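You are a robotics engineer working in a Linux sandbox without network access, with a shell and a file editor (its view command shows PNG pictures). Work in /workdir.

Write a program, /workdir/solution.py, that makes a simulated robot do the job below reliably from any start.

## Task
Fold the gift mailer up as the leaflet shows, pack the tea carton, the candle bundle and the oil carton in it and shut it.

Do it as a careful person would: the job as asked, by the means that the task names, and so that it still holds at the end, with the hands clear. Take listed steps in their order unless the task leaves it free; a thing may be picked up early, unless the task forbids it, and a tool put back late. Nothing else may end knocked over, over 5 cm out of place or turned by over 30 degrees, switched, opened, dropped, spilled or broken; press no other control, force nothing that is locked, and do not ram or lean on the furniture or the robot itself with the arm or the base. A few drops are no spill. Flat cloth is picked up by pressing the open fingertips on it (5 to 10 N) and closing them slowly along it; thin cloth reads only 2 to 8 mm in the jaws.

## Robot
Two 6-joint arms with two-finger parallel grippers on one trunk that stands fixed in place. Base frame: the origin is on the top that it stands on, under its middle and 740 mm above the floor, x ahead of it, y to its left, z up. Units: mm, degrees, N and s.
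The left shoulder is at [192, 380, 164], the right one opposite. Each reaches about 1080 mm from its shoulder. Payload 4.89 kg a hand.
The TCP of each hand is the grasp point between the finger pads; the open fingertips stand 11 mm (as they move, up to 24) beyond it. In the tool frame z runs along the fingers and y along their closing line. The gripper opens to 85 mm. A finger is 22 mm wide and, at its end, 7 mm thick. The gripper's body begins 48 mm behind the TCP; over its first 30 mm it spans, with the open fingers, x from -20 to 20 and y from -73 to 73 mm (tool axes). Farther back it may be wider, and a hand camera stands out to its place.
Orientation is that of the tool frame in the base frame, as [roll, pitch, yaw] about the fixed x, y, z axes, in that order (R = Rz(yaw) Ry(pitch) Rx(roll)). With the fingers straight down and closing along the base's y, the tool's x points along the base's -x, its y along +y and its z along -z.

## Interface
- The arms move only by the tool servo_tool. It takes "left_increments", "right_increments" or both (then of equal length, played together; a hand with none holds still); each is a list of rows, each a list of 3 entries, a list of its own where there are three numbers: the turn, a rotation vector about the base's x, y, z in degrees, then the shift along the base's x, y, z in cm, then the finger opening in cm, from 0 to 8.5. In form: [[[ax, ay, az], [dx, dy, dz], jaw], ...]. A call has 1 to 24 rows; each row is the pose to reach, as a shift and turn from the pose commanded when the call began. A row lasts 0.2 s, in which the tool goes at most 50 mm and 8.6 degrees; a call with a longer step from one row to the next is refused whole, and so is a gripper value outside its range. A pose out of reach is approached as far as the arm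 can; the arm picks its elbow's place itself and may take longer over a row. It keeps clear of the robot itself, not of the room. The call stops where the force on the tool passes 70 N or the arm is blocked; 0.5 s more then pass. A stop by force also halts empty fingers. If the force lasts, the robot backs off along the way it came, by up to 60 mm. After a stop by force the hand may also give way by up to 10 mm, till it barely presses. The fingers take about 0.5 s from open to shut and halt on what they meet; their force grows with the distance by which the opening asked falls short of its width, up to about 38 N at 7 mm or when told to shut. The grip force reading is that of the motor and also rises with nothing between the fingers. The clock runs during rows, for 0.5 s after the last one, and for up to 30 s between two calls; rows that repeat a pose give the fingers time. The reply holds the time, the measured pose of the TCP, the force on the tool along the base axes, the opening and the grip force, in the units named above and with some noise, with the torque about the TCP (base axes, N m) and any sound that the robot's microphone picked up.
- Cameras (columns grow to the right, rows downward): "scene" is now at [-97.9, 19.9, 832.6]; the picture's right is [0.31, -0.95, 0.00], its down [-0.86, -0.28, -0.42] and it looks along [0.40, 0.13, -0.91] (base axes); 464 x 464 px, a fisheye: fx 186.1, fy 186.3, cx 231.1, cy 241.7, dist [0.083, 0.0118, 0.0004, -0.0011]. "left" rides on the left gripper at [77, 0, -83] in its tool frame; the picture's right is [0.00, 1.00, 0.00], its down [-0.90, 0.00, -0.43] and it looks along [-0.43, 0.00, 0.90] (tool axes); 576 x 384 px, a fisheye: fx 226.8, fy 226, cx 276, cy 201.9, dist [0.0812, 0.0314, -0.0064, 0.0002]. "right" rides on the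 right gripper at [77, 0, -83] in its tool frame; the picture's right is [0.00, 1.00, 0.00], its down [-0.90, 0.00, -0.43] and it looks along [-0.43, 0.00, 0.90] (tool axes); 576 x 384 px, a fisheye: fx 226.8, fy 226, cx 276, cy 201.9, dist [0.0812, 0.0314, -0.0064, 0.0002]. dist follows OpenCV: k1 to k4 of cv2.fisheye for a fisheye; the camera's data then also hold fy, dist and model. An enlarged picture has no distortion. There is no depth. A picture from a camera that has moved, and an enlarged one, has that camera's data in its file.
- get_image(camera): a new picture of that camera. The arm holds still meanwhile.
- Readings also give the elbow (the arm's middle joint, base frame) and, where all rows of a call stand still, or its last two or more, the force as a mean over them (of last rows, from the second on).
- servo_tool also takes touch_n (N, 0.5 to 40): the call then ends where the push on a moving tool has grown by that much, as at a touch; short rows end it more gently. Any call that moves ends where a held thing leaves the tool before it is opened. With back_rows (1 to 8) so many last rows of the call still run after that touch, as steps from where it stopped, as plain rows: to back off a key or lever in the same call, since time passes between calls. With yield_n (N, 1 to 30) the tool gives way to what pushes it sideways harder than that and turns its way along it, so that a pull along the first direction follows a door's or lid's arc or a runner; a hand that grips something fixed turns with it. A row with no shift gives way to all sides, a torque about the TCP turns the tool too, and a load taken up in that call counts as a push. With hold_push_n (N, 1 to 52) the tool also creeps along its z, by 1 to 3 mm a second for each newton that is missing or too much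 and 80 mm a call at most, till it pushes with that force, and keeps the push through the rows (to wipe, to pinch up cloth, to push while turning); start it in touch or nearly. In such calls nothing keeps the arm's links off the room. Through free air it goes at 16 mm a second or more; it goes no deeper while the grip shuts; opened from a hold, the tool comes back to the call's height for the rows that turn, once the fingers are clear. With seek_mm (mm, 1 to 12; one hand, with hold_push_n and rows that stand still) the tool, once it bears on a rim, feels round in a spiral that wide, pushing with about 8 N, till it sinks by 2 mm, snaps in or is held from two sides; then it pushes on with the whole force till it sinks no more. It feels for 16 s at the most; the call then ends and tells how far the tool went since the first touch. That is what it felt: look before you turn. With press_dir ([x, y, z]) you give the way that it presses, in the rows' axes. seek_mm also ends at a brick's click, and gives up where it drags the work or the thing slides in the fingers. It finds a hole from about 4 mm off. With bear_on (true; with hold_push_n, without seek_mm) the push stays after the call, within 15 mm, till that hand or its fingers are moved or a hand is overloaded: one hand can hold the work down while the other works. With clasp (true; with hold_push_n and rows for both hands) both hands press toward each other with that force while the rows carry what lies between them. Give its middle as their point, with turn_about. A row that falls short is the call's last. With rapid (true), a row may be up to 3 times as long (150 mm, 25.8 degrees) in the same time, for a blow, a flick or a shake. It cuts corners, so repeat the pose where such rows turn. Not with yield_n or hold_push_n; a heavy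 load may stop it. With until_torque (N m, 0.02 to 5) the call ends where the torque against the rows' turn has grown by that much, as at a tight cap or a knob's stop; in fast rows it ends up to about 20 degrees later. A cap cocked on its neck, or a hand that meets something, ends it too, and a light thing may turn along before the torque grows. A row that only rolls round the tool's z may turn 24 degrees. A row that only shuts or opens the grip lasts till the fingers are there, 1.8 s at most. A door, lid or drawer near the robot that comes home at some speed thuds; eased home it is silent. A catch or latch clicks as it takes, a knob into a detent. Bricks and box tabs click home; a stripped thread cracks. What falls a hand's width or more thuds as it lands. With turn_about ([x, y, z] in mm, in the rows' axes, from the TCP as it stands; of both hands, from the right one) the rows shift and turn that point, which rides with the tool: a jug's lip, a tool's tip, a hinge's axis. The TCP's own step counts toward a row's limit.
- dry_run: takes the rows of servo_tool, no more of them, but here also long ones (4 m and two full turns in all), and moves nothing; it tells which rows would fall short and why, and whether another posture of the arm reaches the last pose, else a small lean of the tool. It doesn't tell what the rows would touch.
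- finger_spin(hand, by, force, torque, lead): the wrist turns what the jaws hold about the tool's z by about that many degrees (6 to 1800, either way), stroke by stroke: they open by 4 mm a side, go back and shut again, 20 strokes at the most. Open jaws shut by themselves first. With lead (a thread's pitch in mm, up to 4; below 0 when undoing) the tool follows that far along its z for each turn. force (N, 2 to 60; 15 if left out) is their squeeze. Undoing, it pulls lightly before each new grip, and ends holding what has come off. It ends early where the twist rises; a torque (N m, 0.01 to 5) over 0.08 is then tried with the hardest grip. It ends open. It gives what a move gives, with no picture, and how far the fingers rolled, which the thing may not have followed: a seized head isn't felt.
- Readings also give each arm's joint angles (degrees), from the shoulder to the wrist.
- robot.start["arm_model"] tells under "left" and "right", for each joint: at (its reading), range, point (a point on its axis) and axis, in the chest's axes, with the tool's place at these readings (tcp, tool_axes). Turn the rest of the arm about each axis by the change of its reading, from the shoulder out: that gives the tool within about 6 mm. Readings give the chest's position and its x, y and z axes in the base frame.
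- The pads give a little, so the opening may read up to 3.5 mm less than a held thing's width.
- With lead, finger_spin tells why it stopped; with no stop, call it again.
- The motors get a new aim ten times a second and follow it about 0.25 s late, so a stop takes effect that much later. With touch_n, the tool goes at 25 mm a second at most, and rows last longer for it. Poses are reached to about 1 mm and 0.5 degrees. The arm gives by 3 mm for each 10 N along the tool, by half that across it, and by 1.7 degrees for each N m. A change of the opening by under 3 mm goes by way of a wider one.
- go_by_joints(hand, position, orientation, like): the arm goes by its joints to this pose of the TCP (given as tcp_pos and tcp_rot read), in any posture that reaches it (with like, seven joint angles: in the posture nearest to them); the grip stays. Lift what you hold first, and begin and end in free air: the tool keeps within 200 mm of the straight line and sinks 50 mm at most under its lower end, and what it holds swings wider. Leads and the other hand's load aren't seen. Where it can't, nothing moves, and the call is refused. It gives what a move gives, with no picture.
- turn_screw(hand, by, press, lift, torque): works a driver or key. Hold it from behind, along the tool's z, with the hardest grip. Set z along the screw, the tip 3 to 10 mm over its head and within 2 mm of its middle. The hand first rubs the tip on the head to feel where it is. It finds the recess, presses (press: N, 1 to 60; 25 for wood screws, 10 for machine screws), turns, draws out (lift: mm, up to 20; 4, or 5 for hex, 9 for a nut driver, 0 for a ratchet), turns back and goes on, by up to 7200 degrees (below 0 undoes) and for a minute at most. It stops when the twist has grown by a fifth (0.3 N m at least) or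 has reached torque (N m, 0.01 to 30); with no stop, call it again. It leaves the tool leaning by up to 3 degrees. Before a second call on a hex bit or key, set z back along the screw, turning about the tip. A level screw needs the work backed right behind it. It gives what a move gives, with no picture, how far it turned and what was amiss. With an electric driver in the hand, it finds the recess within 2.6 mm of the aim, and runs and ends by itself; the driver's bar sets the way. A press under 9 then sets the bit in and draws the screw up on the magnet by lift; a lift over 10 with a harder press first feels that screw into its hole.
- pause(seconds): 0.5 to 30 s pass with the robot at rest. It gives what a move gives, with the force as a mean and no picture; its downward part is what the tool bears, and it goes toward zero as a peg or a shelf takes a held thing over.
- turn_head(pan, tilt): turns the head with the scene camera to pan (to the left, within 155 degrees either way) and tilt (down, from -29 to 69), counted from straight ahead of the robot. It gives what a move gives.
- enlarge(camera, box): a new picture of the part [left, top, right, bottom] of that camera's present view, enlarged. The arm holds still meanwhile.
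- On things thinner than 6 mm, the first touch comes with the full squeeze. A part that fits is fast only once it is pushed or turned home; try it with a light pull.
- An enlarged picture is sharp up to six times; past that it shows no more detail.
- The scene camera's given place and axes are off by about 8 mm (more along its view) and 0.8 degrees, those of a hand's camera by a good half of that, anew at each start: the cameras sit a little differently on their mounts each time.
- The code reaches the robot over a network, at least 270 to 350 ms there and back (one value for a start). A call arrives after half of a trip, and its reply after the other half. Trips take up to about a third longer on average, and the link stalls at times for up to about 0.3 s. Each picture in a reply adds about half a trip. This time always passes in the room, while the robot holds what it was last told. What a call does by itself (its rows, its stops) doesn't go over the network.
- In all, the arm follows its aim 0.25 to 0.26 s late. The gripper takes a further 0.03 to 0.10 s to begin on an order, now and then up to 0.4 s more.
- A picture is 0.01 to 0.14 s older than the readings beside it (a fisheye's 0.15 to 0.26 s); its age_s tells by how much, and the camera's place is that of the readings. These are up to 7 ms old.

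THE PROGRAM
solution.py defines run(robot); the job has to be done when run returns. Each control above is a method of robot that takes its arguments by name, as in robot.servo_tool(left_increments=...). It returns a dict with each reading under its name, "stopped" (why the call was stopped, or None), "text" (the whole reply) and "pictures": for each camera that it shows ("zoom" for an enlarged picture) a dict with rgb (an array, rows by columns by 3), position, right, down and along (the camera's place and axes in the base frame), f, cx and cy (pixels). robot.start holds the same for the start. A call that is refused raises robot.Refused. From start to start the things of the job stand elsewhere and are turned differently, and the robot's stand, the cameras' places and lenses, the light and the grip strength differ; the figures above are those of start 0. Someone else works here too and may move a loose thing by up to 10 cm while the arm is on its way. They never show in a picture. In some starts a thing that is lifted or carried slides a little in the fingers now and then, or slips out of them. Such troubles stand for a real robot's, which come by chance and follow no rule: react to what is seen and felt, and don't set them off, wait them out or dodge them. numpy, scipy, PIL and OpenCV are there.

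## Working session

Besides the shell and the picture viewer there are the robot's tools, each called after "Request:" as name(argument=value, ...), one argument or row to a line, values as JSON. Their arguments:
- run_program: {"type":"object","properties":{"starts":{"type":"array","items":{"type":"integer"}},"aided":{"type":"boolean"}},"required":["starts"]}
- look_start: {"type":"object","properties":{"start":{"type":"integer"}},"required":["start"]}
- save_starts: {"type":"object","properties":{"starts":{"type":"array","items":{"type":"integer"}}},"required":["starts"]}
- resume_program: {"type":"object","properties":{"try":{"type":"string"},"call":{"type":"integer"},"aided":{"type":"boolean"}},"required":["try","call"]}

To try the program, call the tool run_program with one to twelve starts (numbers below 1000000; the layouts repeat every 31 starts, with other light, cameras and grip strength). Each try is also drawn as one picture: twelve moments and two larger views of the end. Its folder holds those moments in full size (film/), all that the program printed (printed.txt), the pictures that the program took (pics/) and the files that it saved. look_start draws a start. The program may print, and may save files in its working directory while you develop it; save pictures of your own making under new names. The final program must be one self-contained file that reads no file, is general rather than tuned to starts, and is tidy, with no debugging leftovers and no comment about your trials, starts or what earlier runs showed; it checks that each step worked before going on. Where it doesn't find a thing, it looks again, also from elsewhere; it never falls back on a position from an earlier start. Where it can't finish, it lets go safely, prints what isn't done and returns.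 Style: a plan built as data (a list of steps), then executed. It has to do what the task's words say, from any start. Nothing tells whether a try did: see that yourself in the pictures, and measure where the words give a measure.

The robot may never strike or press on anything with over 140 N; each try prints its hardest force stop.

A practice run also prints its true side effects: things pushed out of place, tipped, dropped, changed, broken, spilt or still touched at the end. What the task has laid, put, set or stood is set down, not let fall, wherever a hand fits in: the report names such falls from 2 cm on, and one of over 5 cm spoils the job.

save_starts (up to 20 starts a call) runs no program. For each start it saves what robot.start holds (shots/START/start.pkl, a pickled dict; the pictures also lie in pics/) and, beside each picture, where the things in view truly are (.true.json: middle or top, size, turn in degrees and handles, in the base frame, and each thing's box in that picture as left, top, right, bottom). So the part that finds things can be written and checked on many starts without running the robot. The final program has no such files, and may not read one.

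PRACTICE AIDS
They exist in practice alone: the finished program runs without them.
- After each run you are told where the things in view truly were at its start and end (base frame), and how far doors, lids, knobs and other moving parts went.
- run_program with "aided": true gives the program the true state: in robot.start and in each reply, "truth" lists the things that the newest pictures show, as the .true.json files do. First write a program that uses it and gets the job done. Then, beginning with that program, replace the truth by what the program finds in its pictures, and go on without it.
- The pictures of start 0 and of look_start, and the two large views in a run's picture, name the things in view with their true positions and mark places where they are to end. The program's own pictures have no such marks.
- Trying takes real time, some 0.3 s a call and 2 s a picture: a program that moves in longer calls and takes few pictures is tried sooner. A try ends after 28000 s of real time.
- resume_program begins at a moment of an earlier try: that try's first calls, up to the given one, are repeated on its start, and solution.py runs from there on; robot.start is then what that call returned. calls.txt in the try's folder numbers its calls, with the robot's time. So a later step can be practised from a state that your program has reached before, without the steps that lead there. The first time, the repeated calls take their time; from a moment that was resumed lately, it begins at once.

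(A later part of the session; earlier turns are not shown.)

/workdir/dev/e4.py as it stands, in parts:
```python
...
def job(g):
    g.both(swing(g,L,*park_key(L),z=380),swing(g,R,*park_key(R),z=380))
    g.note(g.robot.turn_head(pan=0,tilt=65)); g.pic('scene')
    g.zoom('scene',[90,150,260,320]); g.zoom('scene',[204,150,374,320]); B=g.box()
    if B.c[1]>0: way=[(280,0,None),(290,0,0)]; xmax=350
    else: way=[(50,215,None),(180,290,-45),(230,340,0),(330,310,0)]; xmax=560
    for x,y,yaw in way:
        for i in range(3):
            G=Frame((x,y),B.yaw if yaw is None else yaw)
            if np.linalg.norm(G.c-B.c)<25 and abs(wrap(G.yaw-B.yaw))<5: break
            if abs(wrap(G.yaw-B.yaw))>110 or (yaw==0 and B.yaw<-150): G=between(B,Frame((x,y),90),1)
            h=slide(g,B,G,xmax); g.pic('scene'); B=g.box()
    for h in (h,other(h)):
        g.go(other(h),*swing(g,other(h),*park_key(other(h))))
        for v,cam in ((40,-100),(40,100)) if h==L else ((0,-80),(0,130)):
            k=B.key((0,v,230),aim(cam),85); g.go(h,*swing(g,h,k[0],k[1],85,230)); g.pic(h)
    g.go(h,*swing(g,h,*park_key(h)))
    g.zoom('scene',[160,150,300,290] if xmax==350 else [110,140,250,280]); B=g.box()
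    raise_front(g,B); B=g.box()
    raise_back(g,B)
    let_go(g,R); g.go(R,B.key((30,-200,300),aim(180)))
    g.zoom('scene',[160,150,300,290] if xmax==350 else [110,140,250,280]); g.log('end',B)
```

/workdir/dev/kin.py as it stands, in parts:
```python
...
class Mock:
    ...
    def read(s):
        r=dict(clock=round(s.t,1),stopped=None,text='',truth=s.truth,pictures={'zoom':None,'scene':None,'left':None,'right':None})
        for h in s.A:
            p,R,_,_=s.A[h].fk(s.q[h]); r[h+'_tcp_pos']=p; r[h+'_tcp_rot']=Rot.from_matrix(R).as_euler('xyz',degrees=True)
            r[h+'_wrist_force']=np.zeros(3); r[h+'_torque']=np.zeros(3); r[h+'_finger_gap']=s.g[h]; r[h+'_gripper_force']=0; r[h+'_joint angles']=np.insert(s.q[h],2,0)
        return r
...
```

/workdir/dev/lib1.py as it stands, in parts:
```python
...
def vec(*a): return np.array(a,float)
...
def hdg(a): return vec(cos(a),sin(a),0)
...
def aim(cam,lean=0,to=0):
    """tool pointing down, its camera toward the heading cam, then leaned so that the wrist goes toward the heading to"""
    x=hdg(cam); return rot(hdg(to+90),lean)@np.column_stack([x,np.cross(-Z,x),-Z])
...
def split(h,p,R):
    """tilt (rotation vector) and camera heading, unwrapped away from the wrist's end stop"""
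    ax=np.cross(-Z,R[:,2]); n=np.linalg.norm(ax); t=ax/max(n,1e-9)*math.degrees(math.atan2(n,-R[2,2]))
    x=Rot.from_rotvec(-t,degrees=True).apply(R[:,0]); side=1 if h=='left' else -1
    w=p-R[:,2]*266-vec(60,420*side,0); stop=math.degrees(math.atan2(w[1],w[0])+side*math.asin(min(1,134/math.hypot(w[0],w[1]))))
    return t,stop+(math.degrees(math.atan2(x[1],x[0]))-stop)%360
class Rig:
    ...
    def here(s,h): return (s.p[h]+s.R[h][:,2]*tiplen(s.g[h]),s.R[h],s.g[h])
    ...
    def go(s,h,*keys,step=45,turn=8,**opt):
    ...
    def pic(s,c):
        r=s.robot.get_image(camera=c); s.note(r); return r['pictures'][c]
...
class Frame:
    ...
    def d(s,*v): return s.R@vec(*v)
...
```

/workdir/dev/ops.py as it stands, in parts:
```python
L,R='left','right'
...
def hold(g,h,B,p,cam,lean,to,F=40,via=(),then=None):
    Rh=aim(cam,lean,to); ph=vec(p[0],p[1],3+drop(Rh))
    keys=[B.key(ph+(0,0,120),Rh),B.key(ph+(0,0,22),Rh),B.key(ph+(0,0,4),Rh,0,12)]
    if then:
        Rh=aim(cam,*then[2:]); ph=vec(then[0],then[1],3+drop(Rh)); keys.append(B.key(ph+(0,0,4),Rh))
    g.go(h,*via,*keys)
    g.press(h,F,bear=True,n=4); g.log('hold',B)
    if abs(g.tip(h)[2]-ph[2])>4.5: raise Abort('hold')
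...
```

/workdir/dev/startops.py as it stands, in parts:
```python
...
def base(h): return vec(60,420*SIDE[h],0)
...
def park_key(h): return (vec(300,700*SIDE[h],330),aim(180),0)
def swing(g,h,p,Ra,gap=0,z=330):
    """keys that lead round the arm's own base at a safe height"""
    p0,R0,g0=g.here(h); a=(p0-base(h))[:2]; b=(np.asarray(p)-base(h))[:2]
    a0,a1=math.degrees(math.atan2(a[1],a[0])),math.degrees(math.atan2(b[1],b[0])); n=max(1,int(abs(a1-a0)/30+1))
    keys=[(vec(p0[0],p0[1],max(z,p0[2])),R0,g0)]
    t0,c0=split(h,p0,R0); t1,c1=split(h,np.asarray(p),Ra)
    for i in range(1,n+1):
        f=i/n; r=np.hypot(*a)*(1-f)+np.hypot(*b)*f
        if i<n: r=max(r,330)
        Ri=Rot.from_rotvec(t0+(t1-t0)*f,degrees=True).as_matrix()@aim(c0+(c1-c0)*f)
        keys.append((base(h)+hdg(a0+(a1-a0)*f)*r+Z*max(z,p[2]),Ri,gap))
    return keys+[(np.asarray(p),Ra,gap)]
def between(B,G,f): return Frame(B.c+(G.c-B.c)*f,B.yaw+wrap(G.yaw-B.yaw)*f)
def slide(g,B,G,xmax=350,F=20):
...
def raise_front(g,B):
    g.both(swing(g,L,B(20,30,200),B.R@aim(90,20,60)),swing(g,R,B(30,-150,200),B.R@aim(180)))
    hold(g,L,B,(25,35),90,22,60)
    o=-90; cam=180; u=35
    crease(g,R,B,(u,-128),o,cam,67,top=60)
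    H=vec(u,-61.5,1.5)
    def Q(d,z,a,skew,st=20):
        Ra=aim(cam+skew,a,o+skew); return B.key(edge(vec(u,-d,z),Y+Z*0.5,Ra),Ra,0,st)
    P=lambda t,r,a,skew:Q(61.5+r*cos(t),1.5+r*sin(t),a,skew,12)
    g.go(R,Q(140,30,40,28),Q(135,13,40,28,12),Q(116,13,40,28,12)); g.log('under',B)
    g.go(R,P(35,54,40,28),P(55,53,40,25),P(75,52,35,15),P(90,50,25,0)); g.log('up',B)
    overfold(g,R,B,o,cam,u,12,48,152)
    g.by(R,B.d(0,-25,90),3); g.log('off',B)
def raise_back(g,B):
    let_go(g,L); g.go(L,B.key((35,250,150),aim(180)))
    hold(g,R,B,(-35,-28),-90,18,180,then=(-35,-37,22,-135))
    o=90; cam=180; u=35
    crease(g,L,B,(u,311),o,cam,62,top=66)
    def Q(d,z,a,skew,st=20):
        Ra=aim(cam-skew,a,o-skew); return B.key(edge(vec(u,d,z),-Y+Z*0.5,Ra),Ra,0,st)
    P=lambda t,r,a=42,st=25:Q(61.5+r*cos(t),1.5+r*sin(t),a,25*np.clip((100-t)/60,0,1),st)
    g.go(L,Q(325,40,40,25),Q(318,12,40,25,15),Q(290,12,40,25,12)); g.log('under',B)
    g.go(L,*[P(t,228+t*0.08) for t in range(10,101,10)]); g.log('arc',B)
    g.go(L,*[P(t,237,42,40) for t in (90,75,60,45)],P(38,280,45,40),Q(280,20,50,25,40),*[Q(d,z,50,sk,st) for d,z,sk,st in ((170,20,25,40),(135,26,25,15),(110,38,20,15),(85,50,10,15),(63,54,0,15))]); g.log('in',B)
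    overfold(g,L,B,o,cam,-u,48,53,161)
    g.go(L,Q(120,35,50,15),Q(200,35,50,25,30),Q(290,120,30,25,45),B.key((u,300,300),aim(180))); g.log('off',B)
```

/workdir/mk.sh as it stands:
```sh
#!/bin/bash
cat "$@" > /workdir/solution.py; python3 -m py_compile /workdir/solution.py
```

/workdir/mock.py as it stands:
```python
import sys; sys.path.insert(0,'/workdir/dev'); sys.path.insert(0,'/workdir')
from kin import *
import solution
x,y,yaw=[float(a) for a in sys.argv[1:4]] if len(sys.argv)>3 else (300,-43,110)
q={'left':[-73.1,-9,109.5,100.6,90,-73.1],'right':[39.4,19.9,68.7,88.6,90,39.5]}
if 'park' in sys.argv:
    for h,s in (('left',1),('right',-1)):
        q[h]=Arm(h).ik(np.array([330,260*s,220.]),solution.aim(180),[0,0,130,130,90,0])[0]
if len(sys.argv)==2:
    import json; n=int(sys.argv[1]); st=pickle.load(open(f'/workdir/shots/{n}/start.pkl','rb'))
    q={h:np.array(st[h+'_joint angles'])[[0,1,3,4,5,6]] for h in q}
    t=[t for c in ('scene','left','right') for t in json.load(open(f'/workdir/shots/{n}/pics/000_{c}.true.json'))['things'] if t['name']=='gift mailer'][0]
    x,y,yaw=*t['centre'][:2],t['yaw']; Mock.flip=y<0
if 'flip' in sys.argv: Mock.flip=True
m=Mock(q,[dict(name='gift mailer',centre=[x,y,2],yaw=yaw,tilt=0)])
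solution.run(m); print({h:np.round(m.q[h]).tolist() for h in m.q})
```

```bash
cd /workdir; python3 - <<'EOF'
s=open('/workdir/dev/startops.py').read()
s=s.replace("o=-90; cam=180; u=35","k=np.clip((380-B.c[0])/90,0,1); o=-90; cam=180; u=35*k").replace("o=90; cam=180; u=35","k=np.clip((380-B.c[0])/90,0,1); o=90; cam=180; u=35*k")
s=s.replace("Ra=aim(cam+skew,a,o+skew)","Ra=aim(cam+skew*k,a,o+skew*k)").replace("Ra=aim(cam-skew,a,o-skew)","Ra=aim(cam-skew*k,a,o-skew*k)")
s=s.replace("hold(g,L,B,(25,35),90,22,60)","hold(g,L,B,(-10,40),90,24,75)").replace("B(30,-150,200),B.R@aim(180))","B(0,-150,200),B.R@aim(180))")
s=s.replace("keys=[(vec(p0[0],p0[1],max(z,p0[2])),R0,g0)]","z=max(z,330)\n    keys=[(vec(p0[0],p0[1],max(z,p0[2])),R0,g0)]")
open('/workdir/dev/startops.py','w').write(s)
s=open('/workdir/dev/e4.py').read()
s=s.replace("(330,310,0)]","(400,330,0)]").replace("[110,140,250,280]","[110,130,250,270]")
open('/workdir/dev/e4.py','w').write(s)
EOF
./mk.sh dev/lib1.py dev/ops.py dev/startops.py dev/e4.py; for s in 0 22 ; do echo == $s; python3 mock.py $s | grep '!!\|ABORT\|^slide\|Error' | cut -c1-250; done
```

```text
== 0
slide left (-100, 0) 62 0
slide left (0, 0) 80 -106
   !! call 45: left elbow 4 {'left': [-8.0, -13.0, 155.0, 142.0, 90.0, -8.0]}
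   !! call 46: left elbow 4 {'left': [-8.0, -12.0, 155.0, 143.0, 90.0, -8.0]}
   !! call 47: left elbow 4 {'left': [-8.0, -12.0, 155.0, 143.0, 90.0, -8.0]}
   !! call 48: left elbow 4 {'left': [-6.0, -12.0, 154.0, 143.0, 90.0, -6.0]}
   !! call 49: left elbow 5 {'left': [-5.0, -11.0, 154.0, 143.0, 90.0, -5.0]}
   !! call 50: left elbow 5 {'left': [-5.0, -11.0, 154.0, 143.0, 90.0, -5.0]}
   !! call 59: left elbow 4 {'left': [3.0, 7.0, 155.0, 166.0, 40.0, 5.0]}
   !! call 61: left elbow 4 {'left': [3.0, 5.0, 155.0, 163.0, 42.0, 5.0]}
== 22
slide left (0, 245) 13 0
   !! call 6: left elbow 3 {'left': [7.0, -9.0, 156.0, 146.0, 90.0, -33.0]}
   !! call 7: left elbow 4 {'left': [7.0, -34.0, 133.0, 99.0, 90.0, -33.0]}
slide left (0, 245) 6 35
   !! call 8: left elbow 3 {'left': [7.0, -9.0, 156.0, 146.0, 90.0, -4.0]}
   !! call 9: left elbow 3 {'left': [7.0, -9.0, 156.0, 146.0, 90.0, -4.0]}
   !! call 10: left elbow 2 {'left': [-35.0, -7.0, 154.0, 147.0, 90.0, -11.0]}
slide left (175, 0) 81 45
slide left (100, 0) 12 0
   !! call 16: left elbow 3 {'left': [-12.0, -9.0, 156.0, 146.0, 90.0, -7.0]}
   !! call 17: left elbow 3 {'left': [-12.0, -9.0, 156.0, 146.0, 90.0, -7.0]}
   !! call 25: right.palm-frontwall 10 {'right': [33.0, 31.0, 51.0, 82.0, 90.0, -47.0]}
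   !! call 26: right unreachable -9, right fast joint -30, right joint2 -36 {'right': [56.0, 82.0, -34.0, 48.0, 90.0, -44.0]}
   !! call 27: right joint2 -29, right unreachable -11 {'right': [56.0, 76.0, -27.0, 50.0, 90.0, 106.0]}
   !! call 28: right joint2 -36 {'right': [56.0, 82.0, -34.0, 48.0, 90.0, 106.0]}
   !! call 29: right joint2 -90, right unreachable -11, right.up-leaflet 20, right.el-leaflet 20 {'right': [-22.0, 84.0, -88.0, -4.0, 90.0, -4.0]}
   !! call 30: right joint2 -107 {'right': [-71.0, 79.0, -105.0, -26.0, 90.0, -71.0]}
   !! call 31: right joint2 -107, right.up-leaflet 12, right.el-leaflet 12 {'left': [-22.0, -12.0, 117.0, 89.0, 78.0, -114.0], 'right': [39.0, 83.0, -67.0, 16.0, 90.0, 39.0]}
   !! call 32: right joint2 -76 {'left': [-22.0, -12.0, 117.0, 89.0, 78.0, -114.0], 'right': [49.0, 98.0, -74.0, 23.0, 90.0, 49.0]}
   !! call 35: right joint2 -89, right.up-table -108, right.el-table -108, right.fo-table -98 {'right': [50.0, 121.0, -87.0, 34.0, 90.0, 50.0]}
   !! call 36: right joint2 -89, right.up-table -110, right.el-table -110, right.fo-table -100 {'right': [50.0, 121.0, -87.0, 34.0, 90.0, 50.0]}
   !! call 37: right joint2 -89, right.up-table -110, right.el-table -110, right.fo-table -100 {'right': [50.0, 121.0, -87.0, 34.0, 90.0, 50.0]}
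   !! call 38: right joint2 -88, right.up-table -110, right.el-table -110, right.fo-table -100 {'right': [50.0, 121.0, -85.0, 35.0, 90.0, 50.0]}
   !! call 39: right joint2 -87, right.up-table -106, right.el-table -106, right.fo-table -96 {'right': [50.0, 120.0, -84.0, 36.0, 90.0, 50.0]}
   !! call 40: right joint2 -86, right.up-table -104, right.el-table -104, right.fo-table -94 {'right': [51.0, 120.0, -84.0, 36.0, 90.0, 51.0]}
   !! call 41: right joint2 -85, right.up-table -102, right.el-table -102, right.fo-table -92 {'right': [51.0, 120.0, -83.0, 37.0, 90.0, 51.0]}
   !! call 42: right joint2 -85, right.up-table -100, right.el-table -100, right.fo-table -90 {'right': [51.0, 119.0, -82.0, 37.0, 90.0, 51.0]}
   !! call 43: right joint2 -84, right.up-table -97, right.el-table -97, right.fo-table -87 {'right': [53.0, 111.0, -73.0, 37.0, 90.0, 53.0]}
   !! call 44: right joint2 -75, right.up-table -40, right.el-table -40, right.fo-table -30 {'right': [53.0, 110.0, -73.0, 38.0, 90.0, 53.0]}
   !! call 45: right joint2 -87, right.up-table -85, right.el-table -85, right.fo-table -75 {'right': [50.0, 117.0, -85.0, 32.0, 90.0, 50.0]}
   !! call 46: right joint2 -116, right.up-table -230, right.el-table -230, right.fo-table -220, right.fo-leaflet 13, right.palm-leaflet 4 {'right': [40.0, 142.0, -111.0, 60.0, 60.0, 47.0]}
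   !! call 47: right joint2 -112, right.up-table -218, right.el-table -218, right.fo-table -208, right.fo-leaflet 15, right.palm-leaflet 10 {'right': [48.0, 125.0, -93.0, 51.0, 73.0, 50.0]}
   !! call 48: right joint2 -89, right.up-table -107, right.el-table -107, right.fo-table -97 {'right': [53.0, 117.0, -75.0, 51.0, 83.0, 53.0]}
   !! call 49: right joint2 -86, right.up-table -88, right.el-table -88, right.fo-table -78 {'right': [50.0, 118.0, -84.0, 43.0, 82.0, 51.0]}
   !! call 50: right joint2 -86, right.up-table -69, right.el-table -69, right.fo-table -59 {'right': [49.0, 108.0, -83.0, 35.0, 82.0, 50.0]}
   !! call 53: right joint2 -92, right.up-table -145, right.el-table -145, right.fo-table -135, L.sh-R.w2 36 {'right': [59.0, 127.0, -90.0, 59.0, 95.0, -32.0]}
   !! call 54: right joint2 -92, right.up-table -145, right.el-table -145, right.fo-table -135 {'right': [59.0, 127.0, -90.0, 59.0, 95.0, -32.0]}
   !! call 73: right joint2 -91, right.up-table -139, right.el-table -139, right.fo-table -129 {'right': [59.0, 113.0, -85.0, 50.0, 95.0, -32.0]}
   !! call 74: right joint2 -86, right.up-table -45, right.el-table -45, right.fo-table -35 {'right': [44.0, 86.0, -67.0, 19.0, 90.0, 44.0]}
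```

```bash
cd /workdir; python3 - <<'EOF'
s=open('/workdir/dev/startops.py').read()
a=s.index("def swing"); b=s.index("def between")
s=s[:a]+'''def swing(g,h,p,Ra,gap=0,z=300):
    """keys that lead round the arm's own base at a safe height"""
    p0,R0,g0=g.here(h); p=np.asarray(p); n=max(1,int(np.linalg.norm((p-p0)[:2])/120+1))
    keys=[(vec(p0[0],p0[1],max(z,p0[2])),R0,g0)]
    t0,c0=split(h,p0,R0); t1,c1=split(h,p,Ra)
    for i in range(1,n+1):
        f=i/n; q=(p0+(p-p0)*f-base(h))*(1,1,0)
        if i<n and np.linalg.norm(q)<330: q[0]=math.sqrt(330**2-q[1]**2)
        Ri=Rot.from_rotvec(t0+(t1-t0)*f,degrees=True).as_matrix()@aim(c0+(c1-c0)*f)
        keys.append((base(h)+q+Z*max(z,p[2]),Ri,gap))
    return keys+[(p,Ra,gap)]
'''+s[b:]
open('/workdir/dev/startops.py','w').write(s)
s=open('/workdir/dev/e4.py').read()
s=s.replace("(400,330,0)]","(385,320,0)]")
a=s.index("        for v,cam in"); b=s.index("    g.go(h,*swing(g,h,*park_key(h)))\n    g.zoom")
s=s[:a]+'''        d=base(h)-B.c; to=math.degrees(math.atan2(d[1],d[0])); lean=np.clip((np.linalg.norm(d)-520)/10,-10,25)
        for cam in (to-70,to+70):
            Ra=aim(cam,lean,to); g.go(h,*swing(g,h,B(0,40,0)-Ra[:,2]*270+hdg(cam)*70,Ra,85,230)); g.pic(h)
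'''+s[b:]
open('/workdir/dev/e4.py','w').write(s)
EOF
./mk.sh dev/lib1.py dev/ops.py dev/startops.py dev/e4.py; for s in 0 22 ; do echo == $s; python3 mock.py $s | grep '!!\|ABORT\|^slide\|Error' | cut -c1-250; done
```

```text
== 0
slide left (-100, 0) 62 0
slide left (0, 0) 80 -106
   !! call 42: left elbow 4 {'left': [-8.0, -13.0, 155.0, 142.0, 90.0, -8.0]}
   !! call 43: left elbow 4 {'left': [-8.0, -12.0, 155.0, 143.0, 90.0, -8.0]}
   !! call 44: left elbow 4 {'left': [-8.0, -12.0, 155.0, 143.0, 90.0, -8.0]}
   !! call 45: left elbow 4 {'left': [-6.0, -12.0, 154.0, 143.0, 90.0, -6.0]}
   !! call 46: left elbow 5 {'left': [-5.0, -11.0, 154.0, 143.0, 90.0, -5.0]}
   !! call 47: left elbow 5 {'left': [-5.0, -11.0, 154.0, 143.0, 90.0, -5.0]}
   !! call 56: left elbow 4 {'left': [3.0, 7.0, 155.0, 166.0, 40.0, 5.0]}
   !! call 58: left elbow 4 {'left': [3.0, 5.0, 155.0, 163.0, 42.0, 5.0]}
== 22
slide left (0, 245) 13 0
   !! call 6: left elbow 3 {'left': [7.0, -9.0, 156.0, 146.0, 90.0, -33.0]}
   !! call 7: left elbow 4 {'left': [7.0, -34.0, 133.0, 99.0, 90.0, -33.0]}
slide left (0, 245) 6 35
   !! call 8: left elbow 3 {'left': [7.0, -9.0, 156.0, 146.0, 90.0, -4.0]}
   !! call 9: left elbow 3 {'left': [7.0, -9.0, 156.0, 146.0, 90.0, -4.0]}
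   !! call 10: left elbow 2 {'left': [-35.0, -7.0, 154.0, 147.0, 90.0, -11.0]}
slide left (175, 0) 81 45
slide left (175, 0) 20 0
   !! call 44: right.palm-leaflet 16 {'right': [40.0, 37.0, 114.0, 179.0, 61.0, 48.0]}
   !! call 51: L.sh-R.w2 28, L.up-R.w2 35 {'right': [59.0, 40.0, 92.0, 154.0, 95.0, -32.0]}
```

Request:
run_program(
  starts=[0,16,22,29],
  aided=true,
)

```text
start 0: the program ran to its end; ended at 21 s after 10 calls; force stops 1, the hardest at 70 N; side effects: gift is still touched; gift left side is still touched; picture: runs/045_start0/film.png
truly, at the start (base frame, mm): gift mailer middle [206.0, 221.0, 2.0], turned 106.0 degrees; tea carton middle [333.0, 618.0, 18.0], turned -91.0 degrees; gift mailer inside top [202.0, 220.0, 3.0], turned 106.0 degrees; candle bundle middle [173.0, 625.0, 18.0], turned -96.0 degrees; oil carton middle [253.0, 622.0, 20.0], turned -91.0 degrees; order board middle [248.0, 622.0, 4.0], turned -93.0 degrees; gift mailer left front ear middle [330.0, 128.0, 2.0], turned to -0.0 degrees (shut 90.0, open 0.0); gift mailer left inner wall middle [262.0, 22.0, 2.0], turned to 0.0 degrees (shut 90.0, open 0.0); gift mailer left wall top middle [252.0, 57.0, 2.0], turned to 0.0 degrees (shut 90.0, open 0.0); gift mailer left outer wall middle [242.0, 93.0, 2.0], turned to 0.0 degrees (shut 90.0, open 0.0); gift mailer front wall middle [297.0, 247.0, 2.0], turned to 0.0 degrees (shut 90.0, open 0.0)
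truly, at the end (base frame, mm): gift mailer middle [215.0, 201.0, 2.0], turned 105.0 degrees; tea carton middle [333.0, 618.0, 18.0], turned -91.0 degrees; gift mailer inside top [211.0, 200.0, 3.0], turned 105.0 degrees; candle bundle middle [173.0, 625.0, 18.0], turned -96.0 degrees; oil carton middle [253.0, 622.0, 20.0], turned -91.0 degrees; gift mailer left outer wall middle [251.0, 73.0, 2.0], turned to -0.0 degrees (shut 90.0, open 0.0); gift mailer left wall top middle [261.0, 37.0, 2.0], turned to 0.9 degrees (shut 90.0, open 0.0); gift mailer left back ear middle [157.0, 57.0, 2.0], turned to 0.1 degrees (shut 90.0, open 0.0); gift mailer left front ear middle [339.0, 108.0, 2.0], turned to 0.1 degrees (shut 90.0, open 0.0); gift mailer left inner wall middle [270.0, 2.0, 2.0], turned to 0.0 degrees (shut 90.0, open 0.0); gift mailer front wall middle [307.0, 226.0, 2.0], turned to 0.2 degrees (shut 90.0, open 0.0); gift mailer back wall middle [123.0, 175.0, 2.0], turned to 0.0 degrees (shut 90.0, open 0.0); gift mailer left lid wing middle [62.0, 42.0, 2.0], turned to 0.0 degrees (shut 90.0, open 0.0); gift mailer lid middle [33.0, 150.0, 2.0], turned to -0.0 degrees (shut 90.0, open 0.0); gift mailer right outer wall middle [180.0, 328.0, 2.0], turned to 0.0 degrees (shut 90.0, open 0.0); gift mailer right back ear middle [92.0, 294.0, 2.0], turned to 0.1 degrees (shut 90.0, open 0.0)
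truly, parts that move: gift mailer left front ear turns from 90 (shut) to 0 (open) degrees: -0 at the start, -0 to 0.1 on the way, 0.1 at the end; gift mailer left inner wall turns from 90 (shut) to 0 (open) degrees: 0 at the start, 0 to 0 on the way, 0 at the end; gift mailer left wall top turns from 90 (shut) to 0 (open) degrees: 0 at the start, 0 to 0.9 on the way, 0.9 at the end; gift mailer left outer wall turns from 90 (shut) to 0 (open) degrees: 0 at the start, 0 to 0 on the way, -0 at the end; gift mailer front wall turns from 90 (shut) to 0 (open) degrees: 0 at the start, 0 to 0.2 on the way, 0.2 at the end; gift mailer left back ear turns from 90 (shut) to 0 (open) degrees: 0 at the start, 0 to 0.1 on the way, 0.1 at the end; gift mailer back wall turns from 90 (shut) to 0 (open) degrees: -0 at the start, -0 to -0 on the way, 0 at the end; gift mailer left lid wing turns from 90 (shut) to 0 (open) degrees: 0 at the start, 0 to 0 on the way, 0 at the end
slide left (-100, 0) 62 0
[9] pressed t=19.1 L:-100.2,-1.7,2.0 F(3.5,1.9,18.6) g86 R:-911.1,165.9,329.1 F(0.5,0.4,-0.4) g0 | 206,221,2 y106 t0 
STOP stopped in row 3 (left hand): the force on the tool passed its limit at 70 N (the readings are from after the stop); the commanded pose is now the mea
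[10] stop t=20.6 L:244.4,95.2,1.5 F(-1.5,1.9,5.7) g86 R:297.8,-700.5,329.1 F(1.0,-0.1,-0.2) g0 | 215,201,2 y105 t0 LWT=1
ABORT force

start 16: the program ran to its end; ended at 117 s after 47 calls; force stops 0; side effects: none; picture: runs/045_start16/film.png
truly, at the start (base frame, mm): gift mailer middle [251.0, 420.0, 2.0], turned 160.0 degrees; tea carton middle [187.0, 670.0, 18.0], turned -99.0 degrees; gift mailer inside top [249.0, 416.0, 3.0], turned 160.0 degrees; candle bundle middle [30.0, 702.0, 18.0], turned -104.0 degrees; oil carton middle [109.0, 686.0, 20.0], turned -99.0 degrees; gift mailer left lid wing middle [292.0, 203.0, 2.0], turned to 0.0 degrees (shut 90.0, open 0.0); order board middle [104.0, 687.0, 4.0], turned -101.0 degrees; gift mailer left back ear middle [334.0, 290.0, 2.0], turned to 0.0 degrees (shut 90.0, open 0.0); gift mailer left inner wall middle [445.0, 350.0, 2.0], turned to 0.0 degrees (shut 90.0, open 0.0); gift mailer right front ear middle [167.0, 550.0, 2.0], turned to -0.0 degrees (shut 90.0, open 0.0); gift mailer front wall middle [283.0, 510.0, 2.0], turned to 0.0 degrees (shut 90.0, open 0.0); gift mailer left wall top middle [410.0, 363.0, 2.0], turned to 0.0 degrees (shut 90.0, open 0.0); gift mailer left outer wall middle [375.0, 375.0, 2.0], turned to 0.0 degrees (shut 90.0, open 0.0); gift mailer tuck flap middle [156.0, 157.0, 2.0], turned to -0.0 degrees (shut 90.0, open 0.0); gift mailer lid middle [186.0, 242.0, 2.0], turned to 0.0 degrees (shut 90.0, open 0.0); gift mailer left front ear middle [398.0, 467.0, 2.0], turned to -0.0 degrees (shut 90.0, open 0.0)
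truly, at the end (base frame, mm): gift mailer middle [289.0, 18.0, 2.0], turned 158.0 degrees; tea carton middle [187.0, 670.0, 18.0], turned -99.0 degrees; gift mailer inside top [287.0, 15.0, 3.0], turned 158.0 degrees; oil carton middle [109.0, 686.0, 20.0], turned -99.0 degrees; gift mailer back wall middle [253.0, -70.0, 2.0], turned to -0.0 degrees (shut 90.0, open 0.0); gift mailer right back ear middle [140.0, -23.0, 2.0], turned to 0.5 degrees (shut 90.0, open 0.0); gift mailer right outer wall middle [166.0, 68.0, 2.0], turned to 0.1 degrees (shut 90.0, open 0.0); gift mailer front wall middle [325.0, 107.0, 2.0], turned to 0.1 degrees (shut 90.0, open 0.0); gift mailer right wall top middle [132.0, 83.0, 2.0], turned to -0.0 degrees (shut 90.0, open 0.0); gift mailer lid middle [217.0, -157.0, 2.0], turned to 0.0 degrees (shut 90.0, open 0.0); gift mailer left back ear middle [367.0, -115.0, 2.0], turned to 0.3 degrees (shut 90.0, open 0.0); gift mailer left outer wall middle [412.0, -32.0, 2.0], turned to 0.0 degrees (shut 90.0, open 0.0); gift mailer right front ear middle [211.0, 152.0, 2.0], turned to 0.1 degrees (shut 90.0, open 0.0); gift mailer right lid wing middle [113.0, -115.0, 2.0], turned to 0.4 degrees (shut 90.0, open 0.0); gift mailer right inner wall middle [98.0, 96.0, 2.0], turned to 0.0 degrees (shut 90.0, open 0.0); gift mailer left wall top middle [446.0, -46.0, 2.0], turned to 0.2 degrees (shut 90.0, open 0.0)
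truly, parts that move: gift mailer left lid wing turns from 90 (shut) to 0 (open) degrees: 0 at the start, 0 to 0.5 on the way, 0.4 at the end; gift mailer left back ear turns from 90 (shut) to 0 (open) degrees: 0 at the start, 0 to 0.3 on the way, 0.3 at the end; gift mailer left inner wall turns from 90 (shut) to 0 (open) degrees: 0 at the start, 0 to 0 on the way, 0 at the end; gift mailer right front ear turns from 90 (shut) to 0 (open) degrees: -0 at the start, -0 to 0.1 on the way, 0.1 at the end; gift mailer front wall turns from 90 (shut) to 0 (open) degrees: 0 at the start, 0 to 0.1 on the way, 0.1 at the end; gift mailer left wall top turns from 90 (shut) to 0 (open) degrees: 0 at the start, 0 to 0.2 on the way, 0.2 at the end; gift mailer left outer wall turns from 90 (shut) to 0 (open) degrees: 0 at the start, 0 to 0 on the way, 0 at the end; gift mailer tuck flap turns from 90 (shut) to 0 (open) degrees: -0 at the start, -0 to 0.2 on the way, 0.2 at the end
slide left (-100, 0) 1 0
[8] pressed t=18.4 L:-100.4,0.4,2.4 F(5.9,2.9,19.4) g86 R:-429.7,1036.4,329.9 F(-0.4,-0.5,0.0) g0 | 251,420,2 y160 t0 
[9] slid t=23.4 L:-99.8,-0.4,-6.2 F(4.2,-6.7,20.0) g88 R:-258.7,651.8,330.1 F(0.2,0.2,-0.2) g0 | 289,60,2 y159 t0 
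slide left (0, 95) 90 0
[13] pressed t=32.0 L:-0.5,96.1,2.6 F(4.9,-3.0,19.2) g86 R:-283.6,707.2,330.1 F(1.5,0.6,0.4) g0 | 289,61,2 y159 t0 
[14] slid t=33.6 L:-0.7,93.5,1.3 F(3.5,-7.8,17.7) g87 R:-270.2,647.0,330.1 F(0.6,-0.1,-0.9) g0 | 289,19,2 y158 t0 
slide left (0, 0) 80 -68
[18] pressed t=42.6 L:-0.8,0.2,2.2 F(5.7,-2.8,20.0) g86 R:-280.2,663.2,330.1 F(0.3,0.1,-0.4) g0 | 289,19,2 y158 t0 
[19] slid t=46.5 L:-1.1,-1.8,-3.2 F(0.3,-0.8,18.0) g88 R:-700.7,-10.4,330.1 F(0.1,-0.2,0.0) g0 | 289,18,2 y158 t0 
slide left (0, 0) 80 -68
[23] pressed t=55.9 L:-0.4,1.0,2.3 F(4.5,-1.6,19.9) g86 R:-279.8,662.2,330.1 F(-0.6,0.3,0.2) g0 | 289,18,2 y158 t0 
[24] slid t=59.7 L:-0.2,-1.8,-3.5 F(0.2,2.0,19.0) g88 R:-700.7,-10.4,330.1 F(0.3,-0.4,0.7) g0 | 289,18,2 y158 t0 
slide left (0, 0) 80 -68
[28] pressed t=69.3 L:-1.6,1.3,2.4 F(4.7,-2.2,20.6) g86 R:-279.8,662.2,330.1 F(-0.4,0.6,-0.5) g0 | 289,18,2 y158 t0 
[29] slid t=73.2 L:-0.2,-1.1,-3.0 F(1.6,-0.5,19.5) g88 R:-700.7,-10.4,330.1 F(-1.1,-0.7,0.6) g0 | 289,18,2 y158 t0 
SHORT right hand out of reach, approached as far as the arm can row 20 (row 20: the arm would meet the other arm; short by 28.0 mm and 5.0 degrees)
SHORT right hand out of reach, approached as far as the arm can row 1 (row 1: the arm would meet the other arm; short by 30.0 mm and 5.0 degrees)
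SHORT left hand out of reach, approached as far as the arm can row 1 (row 1: the arm would meet the other arm; short by 36.0 mm and 2.0 degrees)
[47] hold t=116.5 L:19.2,31.3,243.2 F(-0.3,-0.4,-0.2) g0 R:-64.9,38.7,300.4 F(-0.5,1.1,0.4) g0 | 289,18,2 y158 t0 
ABORT hold

start 22: the program ran to its end; ended at 108 s after 52 calls; force stops 1, the hardest at 70 N; side effects: gift right side is still touched; picture: runs/045_start22/film.png
truly, at the start (base frame, mm): gift mailer middle [36.0, -175.0, 2.0], turned -80.0 degrees; tea carton middle [418.0, -441.0, 18.0], turned -87.0 degrees; gift mailer inside top [40.0, -174.0, 3.0], turned -80.0 degrees; candle bundle middle [258.0, -443.0, 18.0], turned -92.0 degrees; oil carton middle [338.0, -442.0, 20.0], turned -87.0 degrees; mailer leaflet middle [500.0, -85.0, 133.0], turned -88.0 degrees; gift mailer tuck flap middle [312.0, -129.0, 2.0], turned to -0.0 degrees (shut 90.0, open 0.0); gift mailer lid middle [223.0, -144.0, 2.0], turned to 0.0 degrees (shut 90.0, open 0.0); gift mailer left lid wing middle [205.0, -33.0, 2.0], turned to 0.0 degrees (shut 90.0, open 0.0); gift mailer right lid wing middle [242.0, -254.0, 2.0], turned to 0.0 degrees (shut 90.0, open 0.0)
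truly, at the end (base frame, mm): gift mailer middle [236.0, 319.0, 2.0], turned -2.0 degrees; tea carton middle [418.0, -441.0, 18.0], turned -87.0 degrees; gift mailer inside top [236.0, 323.0, 3.0], turned -2.0 degrees; candle bundle middle [258.0, -443.0, 18.0], turned -92.0 degrees; oil carton middle [338.0, -442.0, 20.0], turned -87.0 degrees; gift mailer right outer wall middle [368.0, 315.0, 2.0], turned to -0.0 degrees (shut 90.0, open 0.0); gift mailer right wall top middle [405.0, 313.0, 2.0], turned to 0.5 degrees (shut 90.0, open 0.0); gift mailer right inner wall middle [442.0, 312.0, 2.0], turned to 0.1 degrees (shut 90.0, open 0.0); gift mailer right back ear middle [361.0, 409.0, 2.0], turned to 0.7 degrees (shut 90.0, open 0.0); gift mailer right front ear middle [355.0, 221.0, 2.0], turned to 0.7 degrees (shut 90.0, open 0.0); gift mailer back wall middle [239.0, 415.0, 2.0], turned to 0.1 degrees (shut 90.0, open 0.0); gift mailer front wall middle [232.0, 224.0, 2.0], turned to 0.1 degrees (shut 90.0, open 0.0); gift mailer right lid wing middle [354.0, 505.0, 2.0], turned to 0.7 degrees (shut 90.0, open 0.0); gift mailer lid middle [242.0, 508.0, 2.0], turned to -0.2 degrees (shut 90.0, open 0.0); gift mailer left outer wall middle [103.0, 323.0, 2.0], turned to 0.0 degrees (shut 90.0, open 0.0); gift mailer left back ear middle [116.0, 417.0, 2.0], turned to 0.4 degrees (shut 90.0, open 0.0)
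truly, parts that move: gift mailer tuck flap turns from 90 (shut) to 0 (open) degrees: -0 at the start, -0 to 0.1 on the way, 0 at the end; gift mailer lid turns from 90 (shut) to 0 (open) degrees: 0 at the start, -0.2 to 0 on the way, -0.2 at the end; gift mailer left lid wing turns from 90 (shut) to 0 (open) degrees: 0 at the start, 0 to 1.2 on the way, 1.2 at the end; gift mailer right lid wing turns from 90 (shut) to 0 (open) degrees: 0 at the start, 0 to 0.7 on the way, 0.7 at the end; gift mailer back wall turns from 90 (shut) to 0 (open) degrees: -0 at the start, -0 to 0.1 on the way, 0.1 at the end; gift mailer left back ear turns from 90 (shut) to 0 (open) degrees: 0 at the start, 0 to 0.4 on the way, 0.4 at the end; gift mailer right back ear turns from 90 (shut) to 0 (open) degrees: 0 at the start, 0 to 0.7 on the way, 0.7 at the end; gift mailer left outer wall turns from 90 (shut) to 0 (open) degrees: 0 at the start, 0 to 0 on the way, 0 at the end
ft hand out of reach, approached as far as the arm can row 8 (row 8: the arm would meet the other arm; short by 28.0 mm and 0.0 degrees)
SHORT left hand out of reach, approached as far as the arm can row 1 (row 1: the arm would meet the robot's body; short by 0.0 mm and 0.0 degrees)
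[20] pressed t=41.9 L:173.1,-1.1,289.1 F(-0.1,-0.1,-0.7) g85 R:753.1,-172.8,330.4 F(0.1,-0.3,-0.8) g0 | 73,39,2 y-60 t0 RLWG=1
[21] slid t=44.7 L:175.1,0.2,228.5 F(-0.6,-0.5,0.0) g85 R:917.0,-240.9,330.4 F(0.7,-0.3,-0.9) g0 | 73,39,2 y-60 t0 LLWG=1 RLWG=1
slide left (175, 0) 30 15
[25] pressed t=53.1 L:172.5,-0.5,2.4 F(-5.8,-0.3,18.9) g86 R:753.2,-173.0,330.5 F(-0.8,0.1,-0.4) g0 | 73,39,2 y-60 t0 RLWG=1
[26] slid t=57.2 L:177.1,-1.7,0.8 F(0.8,-7.1,21.2) g86 R:784.5,-615.1,330.4 F(-0.6,-0.1,-0.5) g0 | 133,183,2 y-39 t0 RLWG=1 RWT=1
slide left (175, 0) 82 -6
[30] pressed t=65.4 L:177.4,-2.2,2.5 F(-5.1,-0.2,17.4) g85 R:685.8,-581.8,330.4 F(-0.6,-0.2,0.4) g0 | 133,184,2 y-39 t0 RLWG=1
[31] slid t=67.4 L:176.9,-2.2,1.2 F(0.1,-7.6,20.5) g85 R:784.6,-615.0,330.4 F(-0.0,0.3,-0.3) g0 | 146,236,2 y-37 t0 RLWG=1
slide left (175, 0) 82 -9
[35] pressed t=75.5 L:173.4,1.9,2.4 F(-5.3,-0.2,22.2) g86 R:675.0,-667.5,330.4 F(-0.4,0.1,0.4) g0 | 146,237,2 y-36 t0 RLWG=1
[36] slid t=77.1 L:177.3,-1.2,1.5 F(1.5,-7.0,19.2) g87 R:784.5,-615.1,330.4 F(-0.1,-0.1,0.1) g0 | 159,259,2 y-39 t0 RLWG=1
STOP stopped in row 3 (left hand): the held thing left the tool; the commanded pose is now the measured one
slide left (175, 0) 79 39
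[41] pressed t=86.1 L:174.3,-2.9,2.4 F(-5.7,-0.6,21.7) g86 R:713.4,-657.1,330.3 F(-0.0,0.2,-0.2) g0 | 159,260,2 y-39 t0 RLWG=1
[42] slid t=89.1 L:175.1,-2.2,0.8 F(-4.4,-6.7,19.4) g86 R:69.9,-1039.6,330.2 F(-0.4,-0.3,-0.4) g0 | 223,300,2 y-8 t0 RLWG=1
slide left (175, 0) 84 7
[46] pressed t=97.1 L:176.3,-1.3,2.6 F(-5.4,-0.4,19.9) g86 R:199.3,-983.7,330.2 F(0.1,0.0,0.2) g0 | 222,301,2 y-7 t0 RBE=1 RLWG=1
[47] slid t=98.8 L:175.1,-2.3,1.1 F(-1.1,-6.8,15.7) g86 R:69.9,-1039.6,330.2 F(-0.1,-0.3,-0.5) g0 | 230,319,2 y-2 t0 RBE=1 RLWG=1
slide left (100, 0) 19 2
[51] pressed t=106.8 L:99.7,3.2,2.5 F(-5.8,-0.3,19.0) g86 R:106.4,-1015.6,330.2 F(-0.6,-1.4,0.1) g0 | 230,319,2 y-2 t0 RBE=1 RLWG=1
STOP stopped in row 3 (left hand): the force on the tool passed its limit at 70 N (the readings are from after the stop); the commanded pose is now the mea
[52] stop t=108.1 L:351.7,316.8,2.6 F(0.5,0.3,4.4) g85 R:299.9,-699.7,330.3 F(0.6,-0.4,-0.2) g0 | 236,319,2 y-2 t0 RBE=1 RFE=1 RLWG=1
ABORT force

start 29: the program ran to its end; ended at 21 s after 10 calls; force stops 1, the hardest at 70 N; side effects: gift lid is still touched; picture: runs/045_start29/film.png
truly, at the start (base frame, mm): gift mailer middle [198.0, 299.0, 2.0], turned -175.0 degrees; tea carton middle [204.0, 659.0, 18.0], turned 75.0 degrees; gift mailer inside top [198.0, 295.0, 3.0], turned -175.0 degrees; candle bundle middle [357.0, 612.0, 18.0], turned 70.0 degrees; oil carton middle [280.0, 635.0, 20.0], turned 75.0 degrees; gift mailer left lid wing middle [327.0, 120.0, 2.0], turned to 0.0 degrees (shut 90.0, open 0.0); order board middle [285.0, 634.0, 4.0], turned 73.0 degrees; gift mailer tuck flap middle [224.0, 21.0, 2.0], turned to -0.0 degrees (shut 90.0, open 0.0); gift mailer left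 back ear middle [329.0, 217.0, 2.0], turned to 0.0 degrees (shut 90.0, open 0.0); gift mailer lid middle [215.0, 110.0, 2.0], turned to 0.0 degrees (shut 90.0, open 0.0); gift mailer back wall middle [207.0, 204.0, 2.0], turned to -0.0 degrees (shut 90.0, open 0.0); gift mailer left wall top middle [367.0, 315.0, 2.0], turned to 0.0 degrees (shut 90.0, open 0.0); gift mailer left outer wall middle [330.0, 311.0, 2.0], turned to 0.0 degrees (shut 90.0, open 0.0); gift mailer left inner wall middle [404.0, 318.0, 2.0], turned to 0.0 degrees (shut 90.0, open 0.0); gift mailer right lid wing middle [103.0, 100.0, 2.0], turned to 0.0 degrees (shut 90.0, open 0.0)
truly, at the end (base frame, mm): gift mailer middle [207.0, 277.0, 2.0], turned -175.0 degrees; tea carton middle [204.0, 659.0, 18.0], turned 75.0 degrees; gift mailer inside top [207.0, 273.0, 3.0], turned -175.0 degrees; candle bundle middle [357.0, 612.0, 18.0], turned 70.0 degrees; oil carton middle [280.0, 635.0, 20.0], turned 75.0 degrees; gift mailer lid middle [224.0, 88.0, 2.0], turned to 0.2 degrees (shut 90.0, open 0.0); gift mailer tuck flap middle [231.0, -2.0, 2.0], turned to 0.5 degrees (shut 90.0, open 0.0); gift mailer back wall middle [215.0, 181.0, 2.0], turned to -0.3 degrees (shut 90.0, open 0.0); gift mailer left lid wing middle [336.0, 97.0, 2.0], turned to 1.1 degrees (shut 90.0, open 0.0); gift mailer right lid wing middle [112.0, 78.0, 2.0], turned to 0.7 degrees (shut 90.0, open 0.0); gift mailer left back ear middle [337.0, 193.0, 2.0], turned to 1.0 degrees (shut 90.0, open 0.0); gift mailer right back ear middle [93.0, 172.0, 2.0], turned to 0.4 degrees (shut 90.0, open 0.0); gift mailer left outer wall middle [339.0, 288.0, 2.0], turned to 0.1 degrees (shut 90.0, open 0.0); gift mailer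 right outer wall middle [75.0, 265.0, 2.0], turned to -0.0 degrees (shut 90.0, open 0.0); gift mailer left wall top middle [376.0, 291.0, 2.0], turned to 0.1 degrees (shut 90.0, open 0.0); gift mailer right wall top middle [38.0, 262.0, 2.0], turned to -0.0 degrees (shut 90.0, open 0.0)
truly, parts that move: gift mailer left lid wing turns from 90 (shut) to 0 (open) degrees: 0 at the start, 0 to 1.1 on the way, 1.1 at the end; gift mailer tuck flap turns from 90 (shut) to 0 (open) degrees: -0 at the start, -0 to 0.5 on the way, 0.5 at the end; gift mailer left back ear turns from 90 (shut) to 0 (open) degrees: 0 at the start, 0 to 1 on the way, 1 at the end; gift mailer lid turns from 90 (shut) to 0 (open) degrees: 0 at the start, 0 to 0.2 on the way, 0.2 at the end; gift mailer back wall turns from 90 (shut) to 0 (open) degrees: -0 at the start, -0.3 to -0 on the way, -0.3 at the end; gift mailer left wall top turns from 90 (shut) to 0 (open) degrees: 0 at the start, 0 to 0.1 on the way, 0.1 at the end; gift mailer left outer wall turns from 90 (shut) to 0 (open) degrees: 0 at the start, 0 to 0.1 on the way, 0.1 at the end; gift mailer left inner wall turns from 90 (shut) to 0 (open) degrees: 0 at the start, 0 to 0 on the way, 0 at the end
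slide left (0, 190) 40 0
[9] pressed t=19.1 L:-0.3,191.6,2.3 F(3.8,-4.9,19.6) g85 R:-13.5,1004.6,329.2 F(-0.5,0.3,-0.2) g0 | 198,299,2 y-175 t0 
STOP stopped in row 3 (left hand): the force on the tool passed its limit at 70 N (the readings are from after the stop); the commanded pose is now the mea
[10] stop t=20.6 L:224.7,80.0,2.1 F(0.3,1.3,4.8) g85 R:299.1,-700.5,329.2 F(0.3,-0.3,0.7) g0 | 207,277,2 y-175 t0 LBE=1 LLWG=1 RLWG=1
ABORT force
```

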